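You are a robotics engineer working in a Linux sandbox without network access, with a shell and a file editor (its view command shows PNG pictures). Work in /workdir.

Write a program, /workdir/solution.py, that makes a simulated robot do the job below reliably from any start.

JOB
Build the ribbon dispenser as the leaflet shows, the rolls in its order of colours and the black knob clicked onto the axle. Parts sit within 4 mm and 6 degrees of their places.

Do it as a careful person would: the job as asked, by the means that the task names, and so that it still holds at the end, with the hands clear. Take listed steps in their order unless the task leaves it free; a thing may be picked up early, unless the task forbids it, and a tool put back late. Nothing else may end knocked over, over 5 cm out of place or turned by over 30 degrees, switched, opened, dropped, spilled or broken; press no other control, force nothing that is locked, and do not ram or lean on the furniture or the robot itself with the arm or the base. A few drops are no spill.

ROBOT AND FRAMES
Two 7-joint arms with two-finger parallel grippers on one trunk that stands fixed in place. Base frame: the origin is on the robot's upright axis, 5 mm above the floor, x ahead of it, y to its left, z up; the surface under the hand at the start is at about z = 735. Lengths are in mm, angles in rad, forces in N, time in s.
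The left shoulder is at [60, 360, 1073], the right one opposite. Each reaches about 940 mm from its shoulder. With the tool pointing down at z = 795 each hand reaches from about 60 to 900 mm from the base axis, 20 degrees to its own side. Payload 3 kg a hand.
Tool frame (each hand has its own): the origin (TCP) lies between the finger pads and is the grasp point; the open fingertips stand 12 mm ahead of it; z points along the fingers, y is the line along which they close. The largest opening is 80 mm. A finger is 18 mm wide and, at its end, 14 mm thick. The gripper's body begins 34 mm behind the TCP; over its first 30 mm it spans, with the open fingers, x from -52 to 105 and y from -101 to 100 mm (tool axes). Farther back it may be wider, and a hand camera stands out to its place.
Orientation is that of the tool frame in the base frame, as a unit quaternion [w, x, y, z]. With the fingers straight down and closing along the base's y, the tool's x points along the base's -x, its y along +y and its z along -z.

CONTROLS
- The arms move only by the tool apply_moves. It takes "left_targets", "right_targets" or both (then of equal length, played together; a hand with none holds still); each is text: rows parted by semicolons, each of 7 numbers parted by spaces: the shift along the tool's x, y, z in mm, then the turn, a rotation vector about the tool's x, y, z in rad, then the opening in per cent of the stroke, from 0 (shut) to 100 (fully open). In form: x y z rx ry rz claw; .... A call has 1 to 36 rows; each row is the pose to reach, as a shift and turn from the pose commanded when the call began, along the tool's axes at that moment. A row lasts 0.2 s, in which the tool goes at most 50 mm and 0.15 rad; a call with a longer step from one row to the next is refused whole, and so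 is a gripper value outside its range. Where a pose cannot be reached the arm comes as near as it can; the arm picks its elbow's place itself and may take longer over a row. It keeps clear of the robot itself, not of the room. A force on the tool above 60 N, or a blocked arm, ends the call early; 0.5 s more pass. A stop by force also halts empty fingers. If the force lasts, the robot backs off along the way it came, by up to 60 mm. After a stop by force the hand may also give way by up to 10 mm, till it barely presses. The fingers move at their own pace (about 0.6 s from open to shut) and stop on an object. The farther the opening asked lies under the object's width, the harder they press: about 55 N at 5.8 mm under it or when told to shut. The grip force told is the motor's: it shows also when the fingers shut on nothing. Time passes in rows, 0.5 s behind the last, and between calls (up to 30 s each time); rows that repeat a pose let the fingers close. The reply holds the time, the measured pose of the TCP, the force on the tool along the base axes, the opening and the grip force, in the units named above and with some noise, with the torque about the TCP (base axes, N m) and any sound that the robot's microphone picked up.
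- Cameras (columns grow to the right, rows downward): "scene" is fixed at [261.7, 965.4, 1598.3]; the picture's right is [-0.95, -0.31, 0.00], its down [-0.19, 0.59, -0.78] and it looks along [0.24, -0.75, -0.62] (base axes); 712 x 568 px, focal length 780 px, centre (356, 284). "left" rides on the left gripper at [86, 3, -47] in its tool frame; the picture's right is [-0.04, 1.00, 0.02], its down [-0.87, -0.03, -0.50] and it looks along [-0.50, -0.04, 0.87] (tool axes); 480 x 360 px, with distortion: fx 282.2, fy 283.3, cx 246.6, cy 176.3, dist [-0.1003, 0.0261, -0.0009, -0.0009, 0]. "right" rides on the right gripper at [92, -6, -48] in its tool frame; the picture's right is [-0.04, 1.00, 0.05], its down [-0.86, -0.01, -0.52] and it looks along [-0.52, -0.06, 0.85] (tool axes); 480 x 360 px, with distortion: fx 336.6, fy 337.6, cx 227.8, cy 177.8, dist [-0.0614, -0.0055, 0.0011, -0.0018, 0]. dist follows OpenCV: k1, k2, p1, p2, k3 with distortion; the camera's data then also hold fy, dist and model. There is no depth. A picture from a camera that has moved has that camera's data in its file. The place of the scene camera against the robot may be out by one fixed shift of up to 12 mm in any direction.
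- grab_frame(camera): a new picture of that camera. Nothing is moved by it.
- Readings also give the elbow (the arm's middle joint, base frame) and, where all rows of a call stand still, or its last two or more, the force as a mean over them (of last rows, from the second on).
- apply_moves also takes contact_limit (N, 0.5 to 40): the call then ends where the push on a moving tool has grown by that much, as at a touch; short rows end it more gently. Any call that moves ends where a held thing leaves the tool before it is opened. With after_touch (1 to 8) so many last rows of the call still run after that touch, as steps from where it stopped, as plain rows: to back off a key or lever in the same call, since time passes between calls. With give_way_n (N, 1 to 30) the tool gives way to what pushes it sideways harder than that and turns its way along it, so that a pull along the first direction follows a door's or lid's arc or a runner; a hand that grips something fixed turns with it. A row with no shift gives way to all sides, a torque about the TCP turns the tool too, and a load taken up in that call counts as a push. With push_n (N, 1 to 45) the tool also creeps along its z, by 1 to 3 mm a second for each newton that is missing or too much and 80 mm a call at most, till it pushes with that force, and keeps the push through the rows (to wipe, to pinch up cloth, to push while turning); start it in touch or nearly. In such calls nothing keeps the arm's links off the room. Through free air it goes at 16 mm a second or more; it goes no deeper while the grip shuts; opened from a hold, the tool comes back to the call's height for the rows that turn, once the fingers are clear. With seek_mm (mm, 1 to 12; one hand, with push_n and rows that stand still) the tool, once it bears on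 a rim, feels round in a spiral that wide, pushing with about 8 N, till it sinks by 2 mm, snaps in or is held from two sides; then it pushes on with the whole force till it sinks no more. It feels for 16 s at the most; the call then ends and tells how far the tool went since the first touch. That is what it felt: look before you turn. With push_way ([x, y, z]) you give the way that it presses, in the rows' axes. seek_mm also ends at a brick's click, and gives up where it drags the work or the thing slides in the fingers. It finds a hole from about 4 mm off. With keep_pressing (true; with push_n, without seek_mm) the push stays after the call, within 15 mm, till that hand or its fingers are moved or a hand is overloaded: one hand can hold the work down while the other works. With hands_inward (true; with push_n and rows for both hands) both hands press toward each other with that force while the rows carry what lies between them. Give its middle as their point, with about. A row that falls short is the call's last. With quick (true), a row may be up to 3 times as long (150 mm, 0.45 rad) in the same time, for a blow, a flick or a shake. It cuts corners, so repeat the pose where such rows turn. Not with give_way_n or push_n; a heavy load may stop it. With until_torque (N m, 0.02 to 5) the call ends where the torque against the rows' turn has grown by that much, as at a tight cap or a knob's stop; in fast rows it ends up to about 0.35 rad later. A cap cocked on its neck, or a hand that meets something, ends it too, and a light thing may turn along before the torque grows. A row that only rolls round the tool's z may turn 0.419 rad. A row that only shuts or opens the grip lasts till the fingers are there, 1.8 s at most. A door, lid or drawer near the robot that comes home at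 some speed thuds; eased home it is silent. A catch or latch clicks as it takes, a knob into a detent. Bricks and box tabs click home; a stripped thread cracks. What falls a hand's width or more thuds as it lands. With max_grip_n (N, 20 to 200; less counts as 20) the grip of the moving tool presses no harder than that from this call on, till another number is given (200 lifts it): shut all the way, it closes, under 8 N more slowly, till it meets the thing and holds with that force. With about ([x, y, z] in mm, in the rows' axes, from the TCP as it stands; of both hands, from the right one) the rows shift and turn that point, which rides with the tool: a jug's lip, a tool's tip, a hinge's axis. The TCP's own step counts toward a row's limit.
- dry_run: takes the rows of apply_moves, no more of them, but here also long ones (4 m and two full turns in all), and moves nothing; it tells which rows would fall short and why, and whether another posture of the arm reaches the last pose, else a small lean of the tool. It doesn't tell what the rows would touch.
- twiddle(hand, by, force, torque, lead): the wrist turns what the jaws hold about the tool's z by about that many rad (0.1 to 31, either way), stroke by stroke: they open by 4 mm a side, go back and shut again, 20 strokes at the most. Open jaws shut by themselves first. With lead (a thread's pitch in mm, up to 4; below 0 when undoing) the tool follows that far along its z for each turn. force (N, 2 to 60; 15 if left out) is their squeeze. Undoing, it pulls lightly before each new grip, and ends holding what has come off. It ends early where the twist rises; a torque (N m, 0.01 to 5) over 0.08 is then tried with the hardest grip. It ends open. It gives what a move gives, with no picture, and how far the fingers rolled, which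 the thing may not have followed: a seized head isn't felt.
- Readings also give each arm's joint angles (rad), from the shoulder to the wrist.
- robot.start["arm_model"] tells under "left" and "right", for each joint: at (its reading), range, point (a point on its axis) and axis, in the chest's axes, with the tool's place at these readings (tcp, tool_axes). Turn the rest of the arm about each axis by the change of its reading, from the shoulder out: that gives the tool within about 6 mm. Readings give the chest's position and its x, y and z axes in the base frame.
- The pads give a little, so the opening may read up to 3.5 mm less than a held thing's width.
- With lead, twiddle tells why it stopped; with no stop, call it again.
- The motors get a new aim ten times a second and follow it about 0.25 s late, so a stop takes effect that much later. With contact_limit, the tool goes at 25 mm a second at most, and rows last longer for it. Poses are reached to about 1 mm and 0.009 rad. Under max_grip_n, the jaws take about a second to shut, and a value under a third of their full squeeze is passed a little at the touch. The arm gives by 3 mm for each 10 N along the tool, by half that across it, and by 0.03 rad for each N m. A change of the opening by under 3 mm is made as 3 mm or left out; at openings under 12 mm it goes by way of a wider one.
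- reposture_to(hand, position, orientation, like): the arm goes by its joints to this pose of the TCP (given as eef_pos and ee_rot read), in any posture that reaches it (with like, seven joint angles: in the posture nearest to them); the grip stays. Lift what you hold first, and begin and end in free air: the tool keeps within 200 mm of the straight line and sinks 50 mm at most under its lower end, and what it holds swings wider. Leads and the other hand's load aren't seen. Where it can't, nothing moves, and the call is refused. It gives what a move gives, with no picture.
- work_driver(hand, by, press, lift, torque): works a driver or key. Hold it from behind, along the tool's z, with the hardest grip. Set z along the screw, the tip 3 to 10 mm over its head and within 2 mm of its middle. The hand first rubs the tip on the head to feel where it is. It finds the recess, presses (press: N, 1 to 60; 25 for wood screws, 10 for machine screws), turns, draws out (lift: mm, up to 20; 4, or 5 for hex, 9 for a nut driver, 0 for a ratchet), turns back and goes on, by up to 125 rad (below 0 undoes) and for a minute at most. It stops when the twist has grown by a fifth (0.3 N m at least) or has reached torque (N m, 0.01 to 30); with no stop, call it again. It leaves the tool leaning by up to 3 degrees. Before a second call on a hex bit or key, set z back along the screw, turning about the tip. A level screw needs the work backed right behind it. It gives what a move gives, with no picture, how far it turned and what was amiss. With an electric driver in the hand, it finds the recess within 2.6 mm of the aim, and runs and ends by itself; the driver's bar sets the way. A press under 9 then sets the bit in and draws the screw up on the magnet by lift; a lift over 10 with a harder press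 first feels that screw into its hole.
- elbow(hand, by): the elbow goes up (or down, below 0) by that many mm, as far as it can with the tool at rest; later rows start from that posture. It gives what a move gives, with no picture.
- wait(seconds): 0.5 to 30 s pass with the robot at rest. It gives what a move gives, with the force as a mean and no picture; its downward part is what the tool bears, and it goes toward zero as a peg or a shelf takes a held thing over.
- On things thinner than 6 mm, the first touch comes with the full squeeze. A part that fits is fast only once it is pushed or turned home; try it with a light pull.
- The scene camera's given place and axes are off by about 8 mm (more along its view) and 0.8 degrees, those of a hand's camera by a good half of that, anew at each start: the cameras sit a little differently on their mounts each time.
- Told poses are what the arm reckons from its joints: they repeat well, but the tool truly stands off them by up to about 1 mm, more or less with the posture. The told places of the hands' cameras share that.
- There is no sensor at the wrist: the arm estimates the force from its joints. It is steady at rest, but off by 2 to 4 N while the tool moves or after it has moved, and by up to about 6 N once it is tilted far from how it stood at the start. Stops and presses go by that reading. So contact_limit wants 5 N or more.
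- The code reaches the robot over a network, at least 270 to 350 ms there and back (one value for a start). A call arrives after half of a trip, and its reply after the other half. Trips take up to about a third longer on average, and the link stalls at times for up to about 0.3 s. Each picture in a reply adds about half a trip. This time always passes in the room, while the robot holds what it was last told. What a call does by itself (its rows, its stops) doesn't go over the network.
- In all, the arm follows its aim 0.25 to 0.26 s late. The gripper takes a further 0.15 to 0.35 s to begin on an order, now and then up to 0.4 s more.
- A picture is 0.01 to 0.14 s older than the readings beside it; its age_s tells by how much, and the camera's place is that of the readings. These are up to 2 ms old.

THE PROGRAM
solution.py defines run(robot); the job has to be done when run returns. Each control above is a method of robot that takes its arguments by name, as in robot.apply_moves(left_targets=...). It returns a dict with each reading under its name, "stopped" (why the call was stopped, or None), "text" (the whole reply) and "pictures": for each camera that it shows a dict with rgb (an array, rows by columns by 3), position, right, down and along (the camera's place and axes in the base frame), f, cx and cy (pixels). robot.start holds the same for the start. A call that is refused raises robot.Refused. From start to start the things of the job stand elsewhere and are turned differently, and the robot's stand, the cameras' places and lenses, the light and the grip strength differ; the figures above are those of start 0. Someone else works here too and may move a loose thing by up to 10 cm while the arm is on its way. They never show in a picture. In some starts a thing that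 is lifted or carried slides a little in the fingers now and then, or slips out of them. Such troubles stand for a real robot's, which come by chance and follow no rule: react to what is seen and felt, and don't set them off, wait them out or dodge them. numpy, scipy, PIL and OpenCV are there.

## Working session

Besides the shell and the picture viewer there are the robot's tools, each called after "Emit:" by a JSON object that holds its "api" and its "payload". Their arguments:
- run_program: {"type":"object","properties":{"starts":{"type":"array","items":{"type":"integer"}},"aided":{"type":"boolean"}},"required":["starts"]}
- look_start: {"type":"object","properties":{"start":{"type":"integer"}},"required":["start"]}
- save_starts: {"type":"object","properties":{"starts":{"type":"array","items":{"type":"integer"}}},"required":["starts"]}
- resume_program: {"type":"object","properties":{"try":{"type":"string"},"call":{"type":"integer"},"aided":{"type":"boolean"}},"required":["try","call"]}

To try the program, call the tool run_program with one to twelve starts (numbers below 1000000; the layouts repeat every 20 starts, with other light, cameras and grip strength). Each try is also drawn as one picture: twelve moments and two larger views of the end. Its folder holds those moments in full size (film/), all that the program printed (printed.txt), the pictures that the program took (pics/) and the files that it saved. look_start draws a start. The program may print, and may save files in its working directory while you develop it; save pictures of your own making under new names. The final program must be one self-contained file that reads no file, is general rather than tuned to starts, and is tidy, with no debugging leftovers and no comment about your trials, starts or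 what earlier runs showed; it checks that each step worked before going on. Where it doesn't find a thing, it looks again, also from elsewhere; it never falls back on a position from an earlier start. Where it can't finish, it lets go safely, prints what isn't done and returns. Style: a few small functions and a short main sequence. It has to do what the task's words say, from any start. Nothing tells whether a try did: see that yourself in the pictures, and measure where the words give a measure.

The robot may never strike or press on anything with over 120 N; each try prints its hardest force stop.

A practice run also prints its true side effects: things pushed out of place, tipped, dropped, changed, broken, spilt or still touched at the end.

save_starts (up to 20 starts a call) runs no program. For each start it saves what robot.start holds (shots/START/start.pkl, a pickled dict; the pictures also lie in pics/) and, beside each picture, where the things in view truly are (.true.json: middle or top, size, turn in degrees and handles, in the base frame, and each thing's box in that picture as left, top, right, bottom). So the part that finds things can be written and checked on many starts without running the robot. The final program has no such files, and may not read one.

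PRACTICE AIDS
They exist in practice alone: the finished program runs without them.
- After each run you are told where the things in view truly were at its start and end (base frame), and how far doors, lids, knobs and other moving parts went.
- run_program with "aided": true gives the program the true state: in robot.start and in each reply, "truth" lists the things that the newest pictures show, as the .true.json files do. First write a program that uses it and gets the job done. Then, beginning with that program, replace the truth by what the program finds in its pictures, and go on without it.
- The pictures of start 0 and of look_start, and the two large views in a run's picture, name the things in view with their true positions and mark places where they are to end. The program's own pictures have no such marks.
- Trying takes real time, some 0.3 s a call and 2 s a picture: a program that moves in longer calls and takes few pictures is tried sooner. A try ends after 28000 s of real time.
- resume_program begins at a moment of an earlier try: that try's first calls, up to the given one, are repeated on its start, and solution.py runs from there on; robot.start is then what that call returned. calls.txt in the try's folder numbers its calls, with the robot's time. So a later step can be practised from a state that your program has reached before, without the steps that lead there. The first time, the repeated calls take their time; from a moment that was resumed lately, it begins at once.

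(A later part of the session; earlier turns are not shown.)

```bash
cd /workdir && cat src/30_view.py src/35_fit.py src/40_parts.py
```

```text
# ---------------------------------------------------------------- pictures

DIRECTIONS = 12


def ramp(value, low, high):
    return np.clip((value - low) / (high - low), 0, 1)


def blur(image, sigma):
    return cv2.GaussianBlur(image, (0, 0), sigma)


def hue_match(hue, name):
    return np.abs((hue - HUES[name] + 180) % 360 - 180)


def neutral_colour(rgb, guess):
    """The colour in which this picture shows grey things; the guess if it shows too few."""
    pixels = cv2.resize(rgb, (80, 60), interpolation=cv2.INTER_AREA).reshape(-1, 3) + 1.0
    for limit in (0.35, 0.15, 0.1) if guess is None else (0.15, 0.1):
        tint = np.ptp(np.log(pixels / (1 if guess is None else guess)), axis=1)
        grey = pixels[(tint < limit) & (pixels.sum(1) > 0.6 * np.percentile(pixels.sum(1), 95))]
        guess = np.median(grey, axis=0) if len(grey) > 300 else guess
    return np.full(3, 170.0) if guess is None else guess


def told_pose(picture):
    axes = np.transpose([picture["right"], picture["down"], picture["along"]])
    return frame(Rotation.from_matrix(axes).as_matrix(), picture["position"])


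class View:
    """One picture of a hand camera, with its lens and its pose."""

    def __init__(self, picture, camera, hands):
        self.told, self.camera, self.hands, self.sway = told_pose(picture), camera, hands, np.zeros(6)
        self.focal = (picture["f"], picture.get("fy", picture["f"]))
        self.centre = (picture["cx"], picture["cy"])
        self.distortion = [float(k) for k in picture.get("dist", [0] * 5)]
        camera.grey = neutral_colour(picture["rgb"], camera.grey)
        self.image = blur((picture["rgb"] / camera.grey).astype(np.float32), 0.7)
        self.size = np.array(self.image.shape[1::-1])

    @property
    def pose(self):
        return self.told @ twist(self.camera.error) @ twist(self.sway)

    def lens(self, local):
        """Pixels of points given in the camera's frame."""
        depth = np.maximum(local[..., 2], 1)
        x, y = local[..., 0] / depth, local[..., 1] / depth
        k1, k2, p1, p2, k3 = self.distortion
        r = np.minimum(x * x + y * y, 1.8)
        gain = 1 + r * (k1 + r * (k2 + r * k3)) + np.clip(2 * (p1 * y + p2 * x), -0.1, 0.1)
        return np.stack([(x * gain + p2 * r) * self.focal[0] + self.centre[0],
                         (y * gain + p1 * r) * self.focal[1] + self.centre[1]], axis=-1)

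    def project(self, points):
        return self.lens(carry(inv(self.pose), points))

    def index(self, pixels):
        whole = np.clip(pixels + 0.5, 0, self.size - 1).astype(np.int32)
        return whole[..., 1], whole[..., 0]

    def shows(self, points):
        return self.open[self.index(self.project(points))]

    def open(self):
        """The pixels that are neither at the border nor behind a gripper."""
        grid = np.mgrid[1.5:self.size[0]:4, 1.5:self.size[1]:4].T
        matrix = np.array([[self.focal[0], 0, self.centre[0]], [0, self.focal[1], self.centre[1]], [0, 0, 1]])
        flat = cv2.undistortPoints(grid.reshape(-1, 1, 2), matrix, np.array(self.distortion))[:, 0]
        far = carry(self.pose, 200 * np.c_[flat, np.ones(len(flat))])
        clear = ~self.hands[0].hides(self.pose[:3, 3], far).reshape(grid.shape[:2])
        return np.pad(clear[1:-1, 1:-1], 1).repeat(4, 0).repeat(4, 1)

    def contrast(self):
        """Brightness and two colour differences, against the brightness nearby."""
        mix = np.float32([[0.33, 0.34, 0.33], [1.2, 0, -1.2], [-0.6, 1.2, -0.6]])
        return self.image @ mix.T / np.sqrt(blur(self.image.mean(2), 8) + 0.05)[..., None]

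    def edge_maps(self):
        """How much each pixel looks like an edge of each direction, with wide and with narrow leeway."""
        dy, dx = np.gradient(blur(self.contrast, 0.7), axis=(0, 1))
        tensor = ((dx + 1j * dy) ** 2).sum(2)
        strength, angle = np.sqrt(np.abs(tensor)), np.angle(tensor) / 2
        strength = ramp(strength, 0.006, 0.04) * (strength / (cv2.dilate(strength, np.ones((3, 3))) + 1e-6)) ** 2
        maps = [np.float32(strength * np.sin(angle - k * np.pi / DIRECTIONS) ** 12) for k in range(DIRECTIONS)]
        return [np.float16([blur(cv2.dilate(m, np.ones((size, size))), size / 4) for m in maps]) for size in (7, 3)]

    def materials(self):
        """How much each pixel looks like wood, plain grey, black, steel and each ribbon."""
        hue, saturation, value = cv2.split(cv2.cvtColor(self.image + 0.02, cv2.COLOR_RGB2HSV))
        plain = ramp(saturation, 0.3, 0.15)
        maps = [ramp(saturation, 0.17, 0.33) * ramp(np.abs(hue - 31), 28, 17), plain * ramp(value, 0.25, 0.45),
                ramp(value, 0.6, 0.35) * ramp(saturation, 0.45, 0.28), ramp(saturation, 0.4, 0.15)]
        for name in HUES:
            leeway = 9 if name in ("red", "orange", "yellow") else 20
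            maps.append(ramp(hue_match(hue, name), 2 * leeway, leeway) * ramp(saturation * leeway ** 0.5, 1.5, 2.2))
        return np.float16(maps)

    def find_edges(self, pixels, along, outward, materials, reach):
        """For each pixel the offset to the likeliest edge across it, and how clear that edge is."""
        offsets = np.arange(-reach - 1, reach + 1.1, 0.5)
        grid = pixels[:, None] + offsets[:, None] * outward[:, None]
        profile = sum(cv2.remap(self.contrast, np.float32(grid + k * along[:, None]), None, cv2.INTER_CUBIC)
                      for k in (-1.5, 0, 1.5)) / 3
        change = profile[:, 2:] - profile[:, :-2]
        slope = np.linalg.norm(change, axis=2)
        for material, mix in ((STEEL, (0.4, 1, 0)), (BLACK, (1, 1, 0)), (PLAIN, (-1, 0.25, 0))):
            slope[materials == material] = np.maximum(change[materials == material] @ mix, 0)
        inner, offsets = slope[:, 1:-1], offsets[2:-2]
        peaks = (inner >= slope[:, :-2]) & (inner > slope[:, 2:])
        best = np.argmax(peaks * np.sqrt(inner) * np.exp(-(offsets / reach) ** 2), axis=1)
        rows = np.arange(len(best))
        before, at, after = slope[rows, best], slope[rows, best + 1], slope[rows, best + 2]
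        fine = 0.25 * (before - after) / np.minimum(before - 2 * at + after, -1e-9)
        glow = 0.45 * (materials == PLAIN)
        return offsets[best] + np.clip(fine, -0.5, 0.5) - glow, ramp(at, 0.008, 0.035) * peaks[rows, best]


class Camera:
    """What is known of one hand's camera: its told pose on the hand, the error of that, its colour cast."""

    def __init__(self, mount):
        self.mount, self.error, self.grey = mount, np.zeros(6), None


# ---------------------------------------------------------------- fitting shapes to pictures

LOOSE = np.array([10, 10, 10, 0.2, 0.2, 0.2])
LEVEL = np.array([10, 10, 10, 1e-4, 1e-4, 0.2])
MOUNT_ERROR = np.array([4, 4, 7, 0.01, 0.01, 0.01])
SWAY = np.array([0.3, 0.3, 0.3, 0.001, 0.001, 0.001])


def likeness(shape, poses, views, level, count):
    """How well a shape matches the views at each of many poses, from 0 to 1."""
    edges = np.float32(shape.edges[np.linspace(0, len(shape.edges) - 1, count).astype(int)])
    patches, materials = np.float32(shape.spots[:, :6]), shape.spots[:, 6].astype(int)
    sums = np.zeros((4, len(poses)))
    for view in views:
        shown = np.flatnonzero(view.shows(poses[:, :3, 3]))
        for some in np.array_split(shown, len(shown) * count // 60000 + 1):
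            local = np.float32(inv(view.pose) @ poses[some])
            axes, origin = np.ascontiguousarray(local[:, :3, :3].transpose(0, 2, 1)), local[:, None, :3, 3]
            eye = -(axes * origin).sum(2)
            points, facing = outline(edges, eye)
            points, along = points @ axes + origin, edges[:, 3:6] @ axes
            run = along[..., :2] * points[..., 2:] - points[..., :2] * along[..., 2:]
            direction = np.rint(np.arctan2(run[..., 1], run[..., 0]) * (DIRECTIONS / np.pi)).astype(int) % DIRECTIONS
            at = view.index(view.lens(points))
            seen = facing & view.open[at]
            sums[:2, some] += (view.edge_maps[level][(direction, *at)] * np.float32(seen)).sum(1), seen.sum(1)
            at = view.index(view.lens(patches[:, :3] @ axes + origin))
            slant = eye @ patches[:, 3:].T - 0.3 * np.outer(np.linalg.norm(eye, axis=1), patches[:, 3:].any(1))
            seen = (slant >= 0) & view.open[at]
            sums[2:, some] += (view.materials[(materials, *at)] * np.float32(seen)).sum(1), seen.sum(1)
    return sums[0] / (sums[1] + 0.2 * count) * sums[2] / (sums[3] + 0.1 * len(patches))


def search(shape, seeds, views, spread, taken, floor):
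    """The few poses, near any of the seeds but off the places that are taken, at which a shape matches best."""
    random = np.random.default_rng(0)
    extent = np.ptp(shape.corners, axis=0)
    poses, scores = seeds, likeness(shape, seeds, views, 0, 40)
    for step, (keep, size) in enumerate(((400, 1), (150, 0.7), (60, 0.5), (25, 0.3), (10, 0.2), (6, 0.1))):
        parents = distinct(poses, scores, keep, 6, 12 / extent.max())
        poses = np.repeat(parents, 5000 // (1 + step) // len(parents), axis=0)
        noise = random.normal(size=(len(poses), 6)) * spread * size * random.uniform(0.2, 1.5, (len(poses), 1))
        poses[::5, :3, 3] += poses[::5, :3, 0] * random.normal(size=(len(poses[::5]), 1)) * extent[0] * size / 6
        poses[::7, :2, :3] *= -1
        poses[:, :3, 3] += noise[:, :3]
        poses[:, :3, :3] = poses[:, :3, :3] @ Rotation.from_rotvec(noise[:, 3:]).as_matrix()
        poses[:, 2, 3] = np.maximum(poses[:, 2, 3], floor - (poses[:, 2, :3] @ shape.corners.T).min(1))
        poses = np.concatenate([parents, poses])
        for place in taken:
            poses = poses[np.linalg.norm(poses[:, :3, 3] - place, axis=1) > 19]
        scores = likeness(shape, poses, views, int(step > 1), 90 + 40 * step)
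    return distinct(poses, scores, 3, 6, 12 / extent.max())


def distinct(poses, scores, count, distance, angle):
    """The best poses, leaving out those that lie near a better one."""
    poses = poses[np.argsort(-scores)[:count * 40 + 2000]]
    kept = []
    while len(poses) and len(kept) < count:
        kept.append(poses[0])
        off = np.linalg.norm(poses - poses[0], axis=1)
        poses = poses[(off[:, 3] > distance) | (off[:, 0] > angle)]
    return np.array(kept)


def sight(body, view, others, reach):
    """A body's visible edge points in a view: where, their pull per mm, their miss in pixels, their weight."""
    eye, edges = view.pose[:3, 3], body.shape.edges
    local, seen = outline(edges, carry(inv(body.pose), eye))
    points = carry(body.pose, local)
    seen = seen & view.shows(points)
    if not body.holder:
        seen &= (points[:, 2] > body.corners[:, 2].min() + 1.2) | (edges[:, 13] != WOOD)
    for other in (body, *others, *view.hands[1:]):
        seen[seen] = ~other.hides(eye, points[seen])
    points, edges = points[seen], edges[seen]
    if not len(points):
        return points, points, np.zeros(0), np.zeros(0)
    pixels = view.project(points)
    per_mm = np.stack([view.project(points + 0.01 * axis) - pixels for axis in (X, Y, Z)], axis=2) / 0.01
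    along = np.einsum("nij,nj->ni", per_mm, edges[:, 3:6] @ body.pose[:3, :3].T)
    outward = unit(along)[:, ::-1] * [1, -1]
    inside = view.project(carry(body.pose, edges[:, :3] - 0.5 * (edges[:, 6:9] + edges[:, 9:12])))
    outward *= np.where(((pixels - inside) * outward).sum(1, keepdims=True) < 0, -1, 1)
    miss, weight = view.find_edges(pixels, unit(along), outward, edges[:, 13], reach)
    return points, np.einsum("ni,nij->nj", outward, per_mm), miss, weight


def leverage(pose, points, pull):
    """How the points' pixels follow a small shift and turn of a frame, in its own axes."""
    return np.c_[pull @ pose[:3, :3], np.cross(points - pose[:3, 3], pull) @ pose[:3, :3]]


def fit(leeways, views, others=(), reaches=(6, 4, 3, 2, 2), calibrate=False):
    """Move bodies, each within its leeway, until their edges lie on those in the views.

    Each view may sway a little. To calibrate, the cameras' errors and the bodies' size are found as
    well; the factor by which the size changed is returned.
    """
    cameras = list({view.camera: None for view in views}) if calibrate else []
    slots = {item: slice(6 * i, 6 * i + 6) for i, item in enumerate([*leeways, *views, *cameras])}
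    state = np.concatenate([np.zeros(6 * len(leeways)), *[v.sway for v in views], *[c.error for c in cameras], [0]])
    starts = {body: (body.pose, body.shape) for body in leeways}
    for reach in reaches:
        rows, misses, weights = [], [], []
        for view, body in itertools.product(views, leeways):
            points, pull, miss, weight = sight(body, view, {*others, *leeways} - {body}, reach)
            row = np.zeros((len(points), len(state)))
            row[:, slots[body]] = leverage(body.pose, points, pull)
            row[:, slots[view]] = -leverage(view.pose, points, pull)
            if calibrate:
                row[:, slots[view.camera]] = row[:, slots[view]]
                row[:, -1] = (pull * (points - body.pose[:3, 3])).sum(1)
            rows.append(row), misses.append(miss), weights.append(weight)
        prior = np.concatenate([*leeways.values(), *[SWAY] * len(views), *[MOUNT_ERROR] * len(cameras), [0.05]]) ** -2.0
        state = state + robust_step(np.vstack(rows), np.concatenate(misses), np.concatenate(weights), prior, state, reach)
        for body, (pose, shape) in starts.items():
            body.pose, body.shape = pose @ twist(state[slots[body]]), shape.scaled(1 + state[-1])
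        for view in views:
            view.sway = state[slots[view]]
        for camera in cameras:
            camera.error = state[slots[camera]]
    for body in leeways:
        body.support = support(body, views, {*others, *leeways} - {body})
    for view in views:
        view.last_sway, view.sway = view.sway, np.zeros(6)
    return 1 + state[-1]


def robust_step(rows, miss, weight, prior, state, reach):
    """A least-squares step that gives little heed to edges which lie far off the rest."""
    step = np.zeros(len(state))
    for scale in np.linspace(0.8, 0.3, 6) * reach:
        heed = weight / (1 + ((miss - rows @ step) / scale) ** 2) ** 2
        step = np.linalg.solve(rows.T @ (rows * heed[:, None]) + np.diag(prior), rows.T @ (heed * miss) - prior * state)
    return step


def support(body, views, others):
    """The share of a body's visible edges that the views bear out."""
    sights = [sight(body, view, others, 2)[2:] for view in views]
    miss, weight = (np.concatenate(column) for column in zip(*sights))
    return np.sum((np.abs(miss) < 1) * np.minimum(2 * weight, 1)) / (len(miss) + 5)


def locate(body, seeds, views, leeway, others=(), floor=-np.inf):
    """Put a body at the pose, near any of the seeds, that the views bear out best."""
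    trials, taken = [], [other.pose[:3, 3] for other in others if type(other) is type(body)]
    for pose in search(body.shape, seeds, views, leeway * [0.6, 0.6, 0.6, 0.4, 0.4, 0.4], taken, floor):
        trials.append(Body(body.shape, pose, body.holder))
        fit({trials[-1]: leeway}, views, others, (4, 3, 2, 2))
    scores = likeness(body.shape, np.array([trial.pose for trial in trials]), views, 1, 300)
    best = trials[np.argmax(scores * [trial.support for trial in trials])]
    body.pose, body.support, body.score = best.pose, best.support, scores[trials.index(best)]


def calibrate(body, views):
    """Find the cameras' errors from many views of one body; returns the body's change of size."""
    for view in views:
        alone = Body(body.shape)
        locate(alone, body.pose[None], [view], LEVEL)
        if gap(alone.pose, body.pose)[1] < 10:
            view.sway = between(view.pose, body.pose @ inv(alone.pose) @ view.pose)
    return fit({body: LEVEL}, views, reaches=(4, 4, 3, 3, 2, 2), calibrate=True)


# ---------------------------------------------------------------- parts and how they can be held

PLAY = 13.0
SPINS = [turn(X, angle) for angle in range(0, 360, 15)]
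HALF_TURN = turn(Z, 180)


@functools.lru_cache(maxsize=None)
def hand_points(width):
    """Points on the gripper as it closes on a thing of this width; the corners come first."""
    wide, shut = hand_shape(width + PLAY), hand_shape(width)
    lattice = np.mgrid[-52:111:4.5, -101:102:4.5, -58:10:4.5].reshape(3, -1).T
    skin = lattice[np.abs(wide.depth(lattice) - 2.25) < 2.25]
    return np.float32(np.vstack([wide.corners, wide.edges[::3, :3], shut.edges[shut.edges[:, 2] > 9, :3], skin]))


def grasps(width, points, yaws, leans, skews=(0,)):
    """Tool poses in a part's frame, with the width to close on and a cost that prefers the first points."""
    return [(shift(*point) @ turn(X, skew) @ aimed(yaw, lean), width, 0.7 * rank + abs(skew) / 10)
            for (rank, point), yaw, lean, skew in itertools.product(enumerate(points), yaws, leans, skews)]


class Part(Body):
    """A part of the kit.

    rests: the ways it can lie, the usual one first. twins: the turns that leave it looking the same.
    tipping: how far it may be tilted when it is let go. seat: its pose in the dispenser.
    way_in and lead: along which direction of the dispenser it is put in, and from how far off.
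    """

    rests, twins, tipping, way_in, lead = (SAME,), (SAME,), 0, -Z, 0

    def __init__(self, name, shape, scale, holds, seat=(0, 0, 0)):
        super().__init__(shape.scaled(scale))
        self.name, self.seat, self.lead = name, shift(*np.multiply(seat, scale)), self.lead * scale
        self.points, self.round = np.float32(self.shape.edges[:, :3]), len(self.twins) >= len(SPINS)
        holds = [(frame(pose[:3, :3], scale * pose[:3, 3]), round(scale * width), cost) for pose, width, cost in holds]
        self.grasps = [g for g in holds if self.shape.depth(carry(g[0], hand_points(g[1] + 4))).max() < -1]

    def settle(self):
        """Take out a tilt that is too small to tell, and the meaningless spin of a round part."""
        axes = self.pose[:3, :3]
        upright = axes[:, np.argmax(np.abs(axes[2]))]
        tilt = np.cross(upright, Z) * np.sign(upright[2])
        if np.ptp(np.cross(tilt, self.corners)[:, 2]) < 4:
            axes = Rotation.from_rotvec(tilt).as_matrix() @ axes
        if self.round and abs(axes[2, 0]) < 0.99:
            level = unit(np.cross(Z, axes[:, 0]))
            axes = np.c_[axes[:, 0], level, np.cross(axes[:, 0], level)]
        self.pose = frame(axes, self.pose[:3, 3])


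class Base(Part):
    def __init__(self, scale):
        holds = grasps(59.8, [(0, 0, z) for z in (23, 25, 27)], (0, 180), range(-30, 31, 15))
        super().__init__("base", base_shape(), scale, holds)


class Cheek(Part):
    rests, twins, lead = (SAME, turn(Y, 90), turn(X, 90)), (SAME, HALF_TURN), 18

    def __init__(self, scale, end):
        holds = (grasps(9.8, [(0, 0, 22), (0, -14, 24), (0, 14, 24)], (-90, 90), range(-45, 46, 15))
                 + grasps(55.8, [(0, 0, 22), (-10, 0, 20), (10, 0, 20)], (0, 180), range(-60, 61, 15)))
        seat = (end * SLOT_X, 0, FLOOR_Z + CHEEK_HEIGHT / 2)
        super().__init__("left cheek" if end < 0 else "right cheek", cheek_shape(), scale, holds, seat)


class Roll(Part):
    rests, twins, tipping, lead = (SAME, turn(Y, 90)), SPINS + [HALF_TURN @ spin for spin in SPINS], 8, 30

    def __init__(self, scale, colour, pocket):
        leans = (-64, -45, -35, -25, -17, 0, 17, 25, 35, 45, 64)
        holds = grasps(50, [(0, 0, 2), (0, 0, 5), (-6, 0, 2), (6, 0, 2)], [0], leans)
        seat = ((pocket - 2.5) * PITCH, 0, AXLE_Z)
        super().__init__(list(HUES)[colour] + " roll", roll_shape(colour), scale, holds, seat)


class Axle(Part):
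    twins, way_in, lead = SPINS, -X, 206

    def __init__(self, scale):
        holds = (grasps(22, [(98, 0, z) for z in (0, 2, 4, 6)], (0, 180), (-25, -12, 0, 15, 25, 40))
                 + grasps(8, [(x, 0, z) for z in (3, 6, 8) for x in (10, 40, 70, -20)], (0, 180), (-20, 0, 20)))
        super().__init__("axle", axle_shape(), scale, holds, (0.7, 0, AXLE_Z))


class Knob(Part):
    rests, twins, tipping, way_in, lead = (turn(Y, 90), SAME, turn(Y, -90)), SPINS, 17, X, 22

    def __init__(self, scale):
        points = [(-4, 0, 0), (-4, 0, 2.5), (-4, 0, 5), (-7.5, 0, 0), (-7.5, 0, 3), (7.5, 0, 3)]
        holds = grasps(22, points, (0, 180), (-75, -60, -42, -25, 0, 25, 35, 45, 65, 90))
        super().__init__("knob", knob_shape(), scale, holds, (-100.2, 0, AXLE_Z))


class Rail(Part):
    rests, twins, lead = (SAME, turn(X, 90)), (SAME, HALF_TURN, turn(X, 180), turn(Y, 180)), 20

    def __init__(self, scale):
        points = [(x, 0, z) for z in (3, 6, 9) for x in (0, -25, 25, -55, 55, -88, 88)]
        holds = grasps(21.8, points, [0], (0, -20, 20), (0, -12, 12))
        super().__init__("rail", rail_shape(), scale, holds, (0, 0, FLOOR_Z + CHEEK_HEIGHT + 5.9))
```

```bash
cd /workdir && cat src/50_arm.py src/55_bench.py src/60_survey.py
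```

```text
# ---------------------------------------------------------------- arms

STROKE = 80.0
ROW_MM, ROW_DEGREES, MOST_ROWS = 42.0, 7.5, 23


class Trouble(Exception):
    """A step did not work."""


class Arm:
    def __init__(self, robot, side):
        self.robot, self.side = robot, side
        self.sign = 1 if side == "left" else -1
        chest = frame(np.transpose(robot.start["chest axes"]), robot.start["chest position"])
        self.shoulder = carry(chest, [60, 360 * self.sign, 0])
        self.home = shift(450, 430 * self.sign, 1100) @ aimed(0, 5)
        self.read(robot.start)
        self.aim, self.opening, self.missed = self.pose, STROKE, []
        self.camera = Camera(inv(self.pose) @ told_pose(robot.start["pictures"][side]))

    def read(self, reply):
        w, x, y, z = reply[self.side + "_ee_rot"]
        self.pose = frame(Rotation.from_quat([x, y, z, w]).as_matrix(), reply[self.side + "_eef_pos"])
        self.width = reply[self.side + "_grip_width"]
        self.force = np.array(reply.get(self.side + "_mean force", reply[self.side + "_wrist_force"]))
        self.reply = reply

    def hand(self, margin=0):
        return Body(hand_shape(round(self.width), margin), self.pose)

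    def wrist(self, poses):
        """The wrist's distance and bearing from the shoulder, and its roll off the middle of its range."""
        across, closing, along, place = np.moveaxis(poses[..., :3, :], -1, 0)
        flange = place - 207 * along - self.shoulder
        forearm = unit(flange * [1, 1, 0]) - 0.45 * Z
        offset = unit(np.cross(along, np.cross(forearm, along)))
        roll = np.degrees(np.arctan2(-(offset * closing).sum(-1), -(offset * across).sum(-1))) + 45 * self.sign
        return np.linalg.norm(flange - 88 * offset, axis=-1), heading(flange), (roll + 180) % 360 - 180

    def strain(self, poses):
        """How awkward poses are for this arm; infinite where they are out of its reach."""
        distance, _, roll = self.wrist(poses)
        strain = 3 * ramp(distance, 660, 715) + 3 * ramp(distance, 310, 235) + 2 * ramp(np.abs(roll), 120, 165)
        beyond = (distance > 715) | (distance < 235) | (np.abs(roll) > 165)
        for missed in self.missed:
            beyond |= np.all(np.linalg.norm(poses - missed, axis=-2) < [0.15, 0.15, 0.15, 40], axis=-1)
        return np.where(beyond, np.inf, strain)

    def coordinates(self, pose):
        """Place, swing and spin of a pose; straight lines in these keep the wrist within its range."""
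        axis = np.cross(-Z, pose[:3, 2])
        swing = unit(axis) * np.arctan2(np.linalg.norm(axis), -pose[2, 2])
        spin = heading(Rotation.from_rotvec(-swing).apply(-pose[:3, 0]))
        _, bearing, roll = self.wrist(pose)
        spin += 360 * round((bearing + roll - 45 * self.sign - spin) / 360)
        return np.r_[pose[:3, 3], swing, spin]

    def way(self, targets, stride):
        """Poses, a row apart, that lead through the targets."""
        poses, stops = [], [self.coordinates(pose) for pose in (self.aim, *targets)]
        for a, b in zip(stops, stops[1:]):
            degrees = np.degrees(np.linalg.norm((b - a)[3:6])) + abs((b - a)[6])
            count = int(max(np.linalg.norm((b - a)[:3]) / ROW_MM, degrees / ROW_DEGREES) / stride) + 1
            poses += [twist(c[:6]) @ aimed(c[6]) for c in np.linspace(a, b, count + 1)[1:]]
        return poses

    def rows(self, poses):
        rows = np.array([[*between(self.aim, pose), 100 * self.opening / STROKE] for pose in poses])
        for before, spin in zip(rows[:, 3:6], rows[1:, 3:6]):
            if np.linalg.norm(spin - before) > np.pi:
                spin -= 2 * np.pi * unit(spin)
        return {self.side + "_targets": "; ".join(" ".join("%.5f" % v for v in row) for row in rows)}

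    def reaches(self, *targets):
        try:
            return "every row is in reach" in self.robot.dry_run(**self.rows(self.way(targets, 7)))["text"]
        except self.robot.Refused:
            return False

    def send(self, poses, **options):
        """Play rows; true if all of them ran."""
        self.read(self.robot.apply_moves(**self.rows(poses), **options))
        whole = not self.reply["stopped"] and "out of reach" not in self.reply["text"]
        self.aim = poses[-1] if whole and "push_n" not in options else self.pose
        return whole

    def move(self, *targets, stride=1.0, **options):
        poses = self.way(targets, stride)
        return all(self.send(poses[i:i + MOST_ROWS], **options) for i in range(0, len(poses), MOST_ROWS))

    def go(self, *targets, **options):
        if not self.move(*targets, **options):
            raise Trouble(f"the {self.side} arm did not get there: {self.reply['stopped'] or 'out of reach'}")

    def grip(self, opening, **options):
        self.opening = float(np.clip(opening, 0, STROKE))
        return self.send([self.aim] * 2, **options)


# ---------------------------------------------------------------- moving about over the table

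HEADROOM = 112.0


class Relief:
    """The height of the things on the table, on a grid of 1 mm."""

    corner, size = np.array([150, -900]), np.array([1200, 1800])

    def __init__(self, bodies, floor):
        self.heights = np.full(self.size, floor, np.float32)
        for body in bodies:
            for planes, corners in zip(body.shape.planes, np.split(body.corners, body.shape.breaks)):
                self.add(planes @ inv(body.pose), corners[:, :2] - self.corner)

    def add(self, planes, corners):
        (x0, y0), (x1, y1) = np.clip([corners.min(0), corners.max(0) + 1], 0, self.size).astype(int)
        cells = np.moveaxis(np.mgrid[x0:x1, y0:y1], 0, 2) + self.corner
        slope = planes[:, 2] + 1e-9
        crossing = -(cells @ planes[:, :2].T + planes[:, 3]) / slope
        top, bottom = crossing[..., slope > 0].min(2), crossing[..., slope < 0].max(2)
        self.heights[x0:x1, y0:y1] = np.maximum(self.heights[x0:x1, y0:y1], top * (top > bottom))

    def grown(self, margin):
        new = copy.copy(self)
        new.heights = cv2.dilate(self.heights, np.ones((2 * margin + 1, 2 * margin + 1)))
        return new

    def roomy(self):
        return self.grown(3)

    def wide(self):
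        return self.grown(10)

    def gaps(self, poses, points):
        """How high points are above the relief, for each of many poses."""
        x, y, z = (np.float32(poses[:, k, :3]) @ points.T + np.float32(poses[:, k, 3:]) for k in range(3))
        cells = [np.clip(v + (0.5 - c), 0, n - 1).astype(np.int32) for v, c, n in zip((x, y), self.corner, self.size)]
        return z - self.heights[tuple(cells)]

    def clears(self, poses, points, least=0.0):
        clear = np.ones(len(poses), bool)
        for some in np.split(points, range(80, len(points), 400)):
            clear[clear] = self.gaps(poses[clear], some).min(1) >= least
        return clear


class Bench:
    """The two arms and what is known of the things before them."""

    def __init__(self, robot):
        self.robot = robot
        self.arms = self.left, self.right = Arm(robot, "left"), Arm(robot, "right")
        self.things, self.table, self.scale = [], None, None

    def other(self, arm):
        return self.right if arm is self.left else self.left

    def load(self, arm):
        return next((thing for thing in self.things if thing.holder is arm), None)

    def besides(self, *bodies):
        return [thing for thing in self.things if thing not in bodies]

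    def relief(self, part):
        return Relief(self.besides(part), self.table)

    def airspace(self, arm):
        """What an arm has to stay above on its way: the level of all parts, the leaflet, the other hand."""
        tall = [thing for thing in self.besides(self.load(arm)) if thing.corners[:, 2].max() > self.table + HEADROOM]
        return Relief(tall + [self.other(arm).hand()], self.table + HEADROOM).grown(22)

    def bulk(self, arm):
        """Points on an arm's hand and on what it holds."""
        part = self.load(arm)
        points = hand_shape(STROKE).edges[::8, :3]
        return np.float32(np.vstack([points, carry(part.offset, part.points[::3])]) if part else points)

    def travel(self, arm, target, *onward):
        """Take an arm up, across and down to a pose, provided that it can also go on from there."""
        airspace, bulk = self.airspace(arm), self.bulk(arm)
        for back, height in itertools.product((0, 120, 240), (130, 180, 240, 330)):
            ends = [shift(z=max(0, self.table + height - pose[2, 3])) @ pose for pose in (arm.aim, target)]
            way = [ends[0], *[shift(-back * ramp(pose[0, 3], 350, 750)) @ pose for pose in ends if back], ends[1]]
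            across = np.array(arm.way(way, 0.5)[len(arm.way(way[:1], 0.5)):])
            if airspace.clears(across, bulk).all() and arm.reaches(*way, target, *onward):
                return arm.go(*way, target)
        arm.missed += [target, *onward]
        raise Trouble(f"the {arm.side} arm found no way")

    def park(self, *arms):
        for arm in arms:
            if gap(arm.aim, arm.home)[0] > 5:
                self.travel(arm, arm.home)

    def picture(self, arm):
        picture = self.robot.grab_frame(camera=arm.side)["pictures"][arm.side]
        return View(picture, arm.camera, [arm.hand(3), self.other(arm).hand(3)])

    def look(self, arm, point, directions, distance=170, past=()):
        """Take a picture of a point, as nearly as can be along one of the directions and past the given bodies."""
        turns = [aimed(yaw, lean) for yaw in range(0, 360, 15) for lean in (-40, -28, -15, 0, 15, 30)]
        aims = [inv(shift(*carry(arm.camera.mount, np.array([0, -0.1, 1]) * (distance + more))))
                for more in (0, 40, 90, 150, 250)]
        poses = (shift(*point) @ np.array(turns)[:, None] @ np.array(aims)).reshape(-1, 4, 4)
        sights = point - (poses @ arm.camera.mount)[:, :3, 3]
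        cost = (arm.strain(poses) + np.linalg.norm(sights, axis=1) / 60
                + 3 * np.arccos(0.999 * (unit(sights) @ unit(np.array(directions)).T).max(1))
                + 10 * sum(body.hides(point, point - sights) for body in past))
        cost[~self.airspace(arm).clears(poses, self.bulk(arm), 5)] = np.inf
        for choice in np.argsort(cost)[:min(6, np.isfinite(cost).sum())]:
            with contextlib.suppress(Trouble):
                self.travel(arm, poses[choice])
                return self.picture(arm)
        raise Trouble(f"the {arm.side} arm found no place to look from")

    def look_around(self, arm, point, yaws, distance):
        """Pictures of a point from several sides; the yaws count from the arm's bearing to it."""
        self.park(self.other(arm))
        bearing = heading(point - arm.shoulder)
        return [self.look(arm, point, [aimed(bearing + yaw, -27)[:3, 2]], distance) for yaw in yaws]

    def nearest(self, point):
        return min(self.arms, key=lambda arm: np.linalg.norm(point - arm.shoulder) + 1000 * bool(self.load(arm)))


# ---------------------------------------------------------------- finding things

MIDDLE = np.array([680.0, 0.0, 735.0])
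OVERVIEWS = ((450, 430, 1100, 5), (640, 380, 1060, 10), (640, 110, 1060, 10), (560, 60, 1060, -25), (450, 110, 1100, 5))
PRINTED_ROLLS = np.linspace([(26.5, 208.5, 0), (26.5, 77.5, 0)], [(70.8, 198.7, 0), (71, 66.5, 0)], 6)


def sweep(bench, aside=0):
    """Pictures of the whole table from high above."""
    views = []
    for arm in bench.arms:
        for x, y, z, lean in OVERVIEWS:
            arm.go(shift(x - aside / 2, (y + aside) * arm.sign, z) @ aimed(-arm.sign * aside / 4, lean))
            views.append(bench.picture(arm))
        arm.go(arm.home)
    return views


def find(bench, body, views, centre, radius, rests=(SAME,), heights=(0, 6, 6, 12), leeway=LOOSE):
    """Search the views for a body that lies within a radius of a point; true if the match is sound."""
    count = int(np.clip(0.7 * radius ** 2, 3000, 90000))
    random = np.random.default_rng(0)
    seeds = np.array(rests)[random.integers(len(rests), size=count)]
    seeds[:, :3, :3] = Rotation.from_rotvec(random.uniform(0, 2 * np.pi, (count, 1)) * Z).as_matrix() @ seeds[:, :3, :3]
    seeds[:, :2, 3] = centre[:2] + random.uniform(-radius, radius, (count, 2))
    seeds[:, 2, 3] = bench.table + random.choice(heights, count) - (seeds[:, 2, :3] @ body.shape.corners.T).min(1)
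    locate(body, seeds, views, leeway, bench.besides(body), bench.table + min(heights) - 1)
    return body.support > 0.65 and body.score > 0.15


def add_fixture(bench, body, views, centre, heights):
    """Find one of the large things that stand level on the table, looking again from elsewhere if need be."""
    for aside in (0, 60, 120):
        if find(bench, body, sweep(bench, aside) if aside else views, centre, 300 + aside, (SAME,), heights, LEVEL):
            bench.things.append(body)
            return body
    raise Trouble("the base, the leaflet or a board was not found")


def survey(bench):
    """Find the base, and by it the table's height, the kit's size and the cameras' errors; then the rest."""
    for arm in bench.arms:
        arm.go(arm.home)
    views, bench.table, scale = sweep(bench), MIDDLE[2], 0.96
    base = add_fixture(bench, Body(base_shape().scaled(scale)), views, MIDDLE, range(-15, 25))
    bench.table = base.pose[2, 3]
    bench.leaflet = add_fixture(bench, Body(leaflet_shape()), views[3::5], MIDDLE + 300 * X, (-4, 0, 4))
    close = [view for arm in bench.arms for view in bench.look_around(arm, base.pose[:3, 3], (-90, -40, 0, 40, 90), 170)]
    scale *= calibrate(base, [view for view in views if view.shows(base.pose[:3, 3])] + close)
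    bench.base = bench.things[0] = Base(scale)
    bench.base.pose, bench.table = base.pose, base.pose[2, 3]
    bench.boards = [add_fixture(bench, Body(shape.scaled(scale)), views, MIDDLE + 300 * side * Y, [0])
                    for shape, side in ((roll_board_shape(), 1), (parts_board_shape(), -1))]
    rolls = [Roll(scale, colour, pocket) for pocket, colour in enumerate(read_leaflet(bench, views))]
    cheeks, rest = [Cheek(scale, end) for end in BOTH], [Axle(scale), Knob(scale), Rail(scale)]
    for board, parts in zip(bench.boards, (rolls, cheeks + rest[::-1])):
        centre = board.pose[:3, 3]
        close = bench.look_around(bench.nearest(centre), centre, (-60, 0, 60), 290)
        for part in parts:
            find(bench, part, close + [view for view in views if view.shows(centre)][:2], centre, 230, part.rests[:1])
            part.settle()
            bench.things.append(part)
    return cheeks + rolls + rest


def read_leaflet(bench, views):
    """The colours of the rolls from left to right, once two close pictures agree on them."""
    fit({bench.leaflet: LOOSE}, views)
    orders = []
    for arm, slant in itertools.chain(zip(bench.arms, (0, 0)), zip(bench.arms, (0.4, -0.4))):
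        sheet = bench.leaflet.pose @ SHEET
        bench.park(bench.other(arm))
        view = bench.look(arm, carry(sheet, (50, 160, 0)), [slant * sheet[:3, 0] - sheet[:3, 2]], 270)
        orders.append(printed_order(view, sheet))
        if orders.count(orders[-1]) > 1:
            return orders[-1]
    raise Trouble("the leaflet's order of colours could not be read")


def printed_order(view, sheet):
    readings = []
    for du, dv in itertools.product(range(-3, 4), (-2, 0, 2)):
        pixels = np.float32(view.project(carry(sheet @ shift(du, dv), PRINTED_ROLLS)))
        hue = cv2.cvtColor(cv2.remap(view.image, pixels, None, cv2.INTER_LINEAR), cv2.COLOR_RGB2HSV)[..., 0]
        misfit = np.transpose([np.minimum(hue_match(hue, name), 60).sum(1) for name in HUES])
        pockets, colours = linear_sum_assignment(misfit)
        readings.append((misfit[pockets, colours].sum(), list(colours)))
    return min(readings)[1]


def seek(bench, part):
    """Find a part that is not where it was thought to be: close by first, then farther and farther off."""
    last = part.pose[:3, 3]
    for radius in (0, 150, 300, 600):
        if radius > 200:
            bench.park(*bench.arms)
            find(bench, part, sweep(bench, radius / 8), last, radius, part.rests)
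        elif radius:
            find(bench, part, bench.look_around(bench.nearest(last), last, (-70, 0, 70), 280), last, radius, part.rests)
        place = part.pose[:3, 3]
        if find(bench, part, bench.look_around(bench.nearest(place), place, (-50, 50), 170), place, 25, part.rests):
            return part.settle()
    raise Trouble(f"the {part.name} was not found")
```

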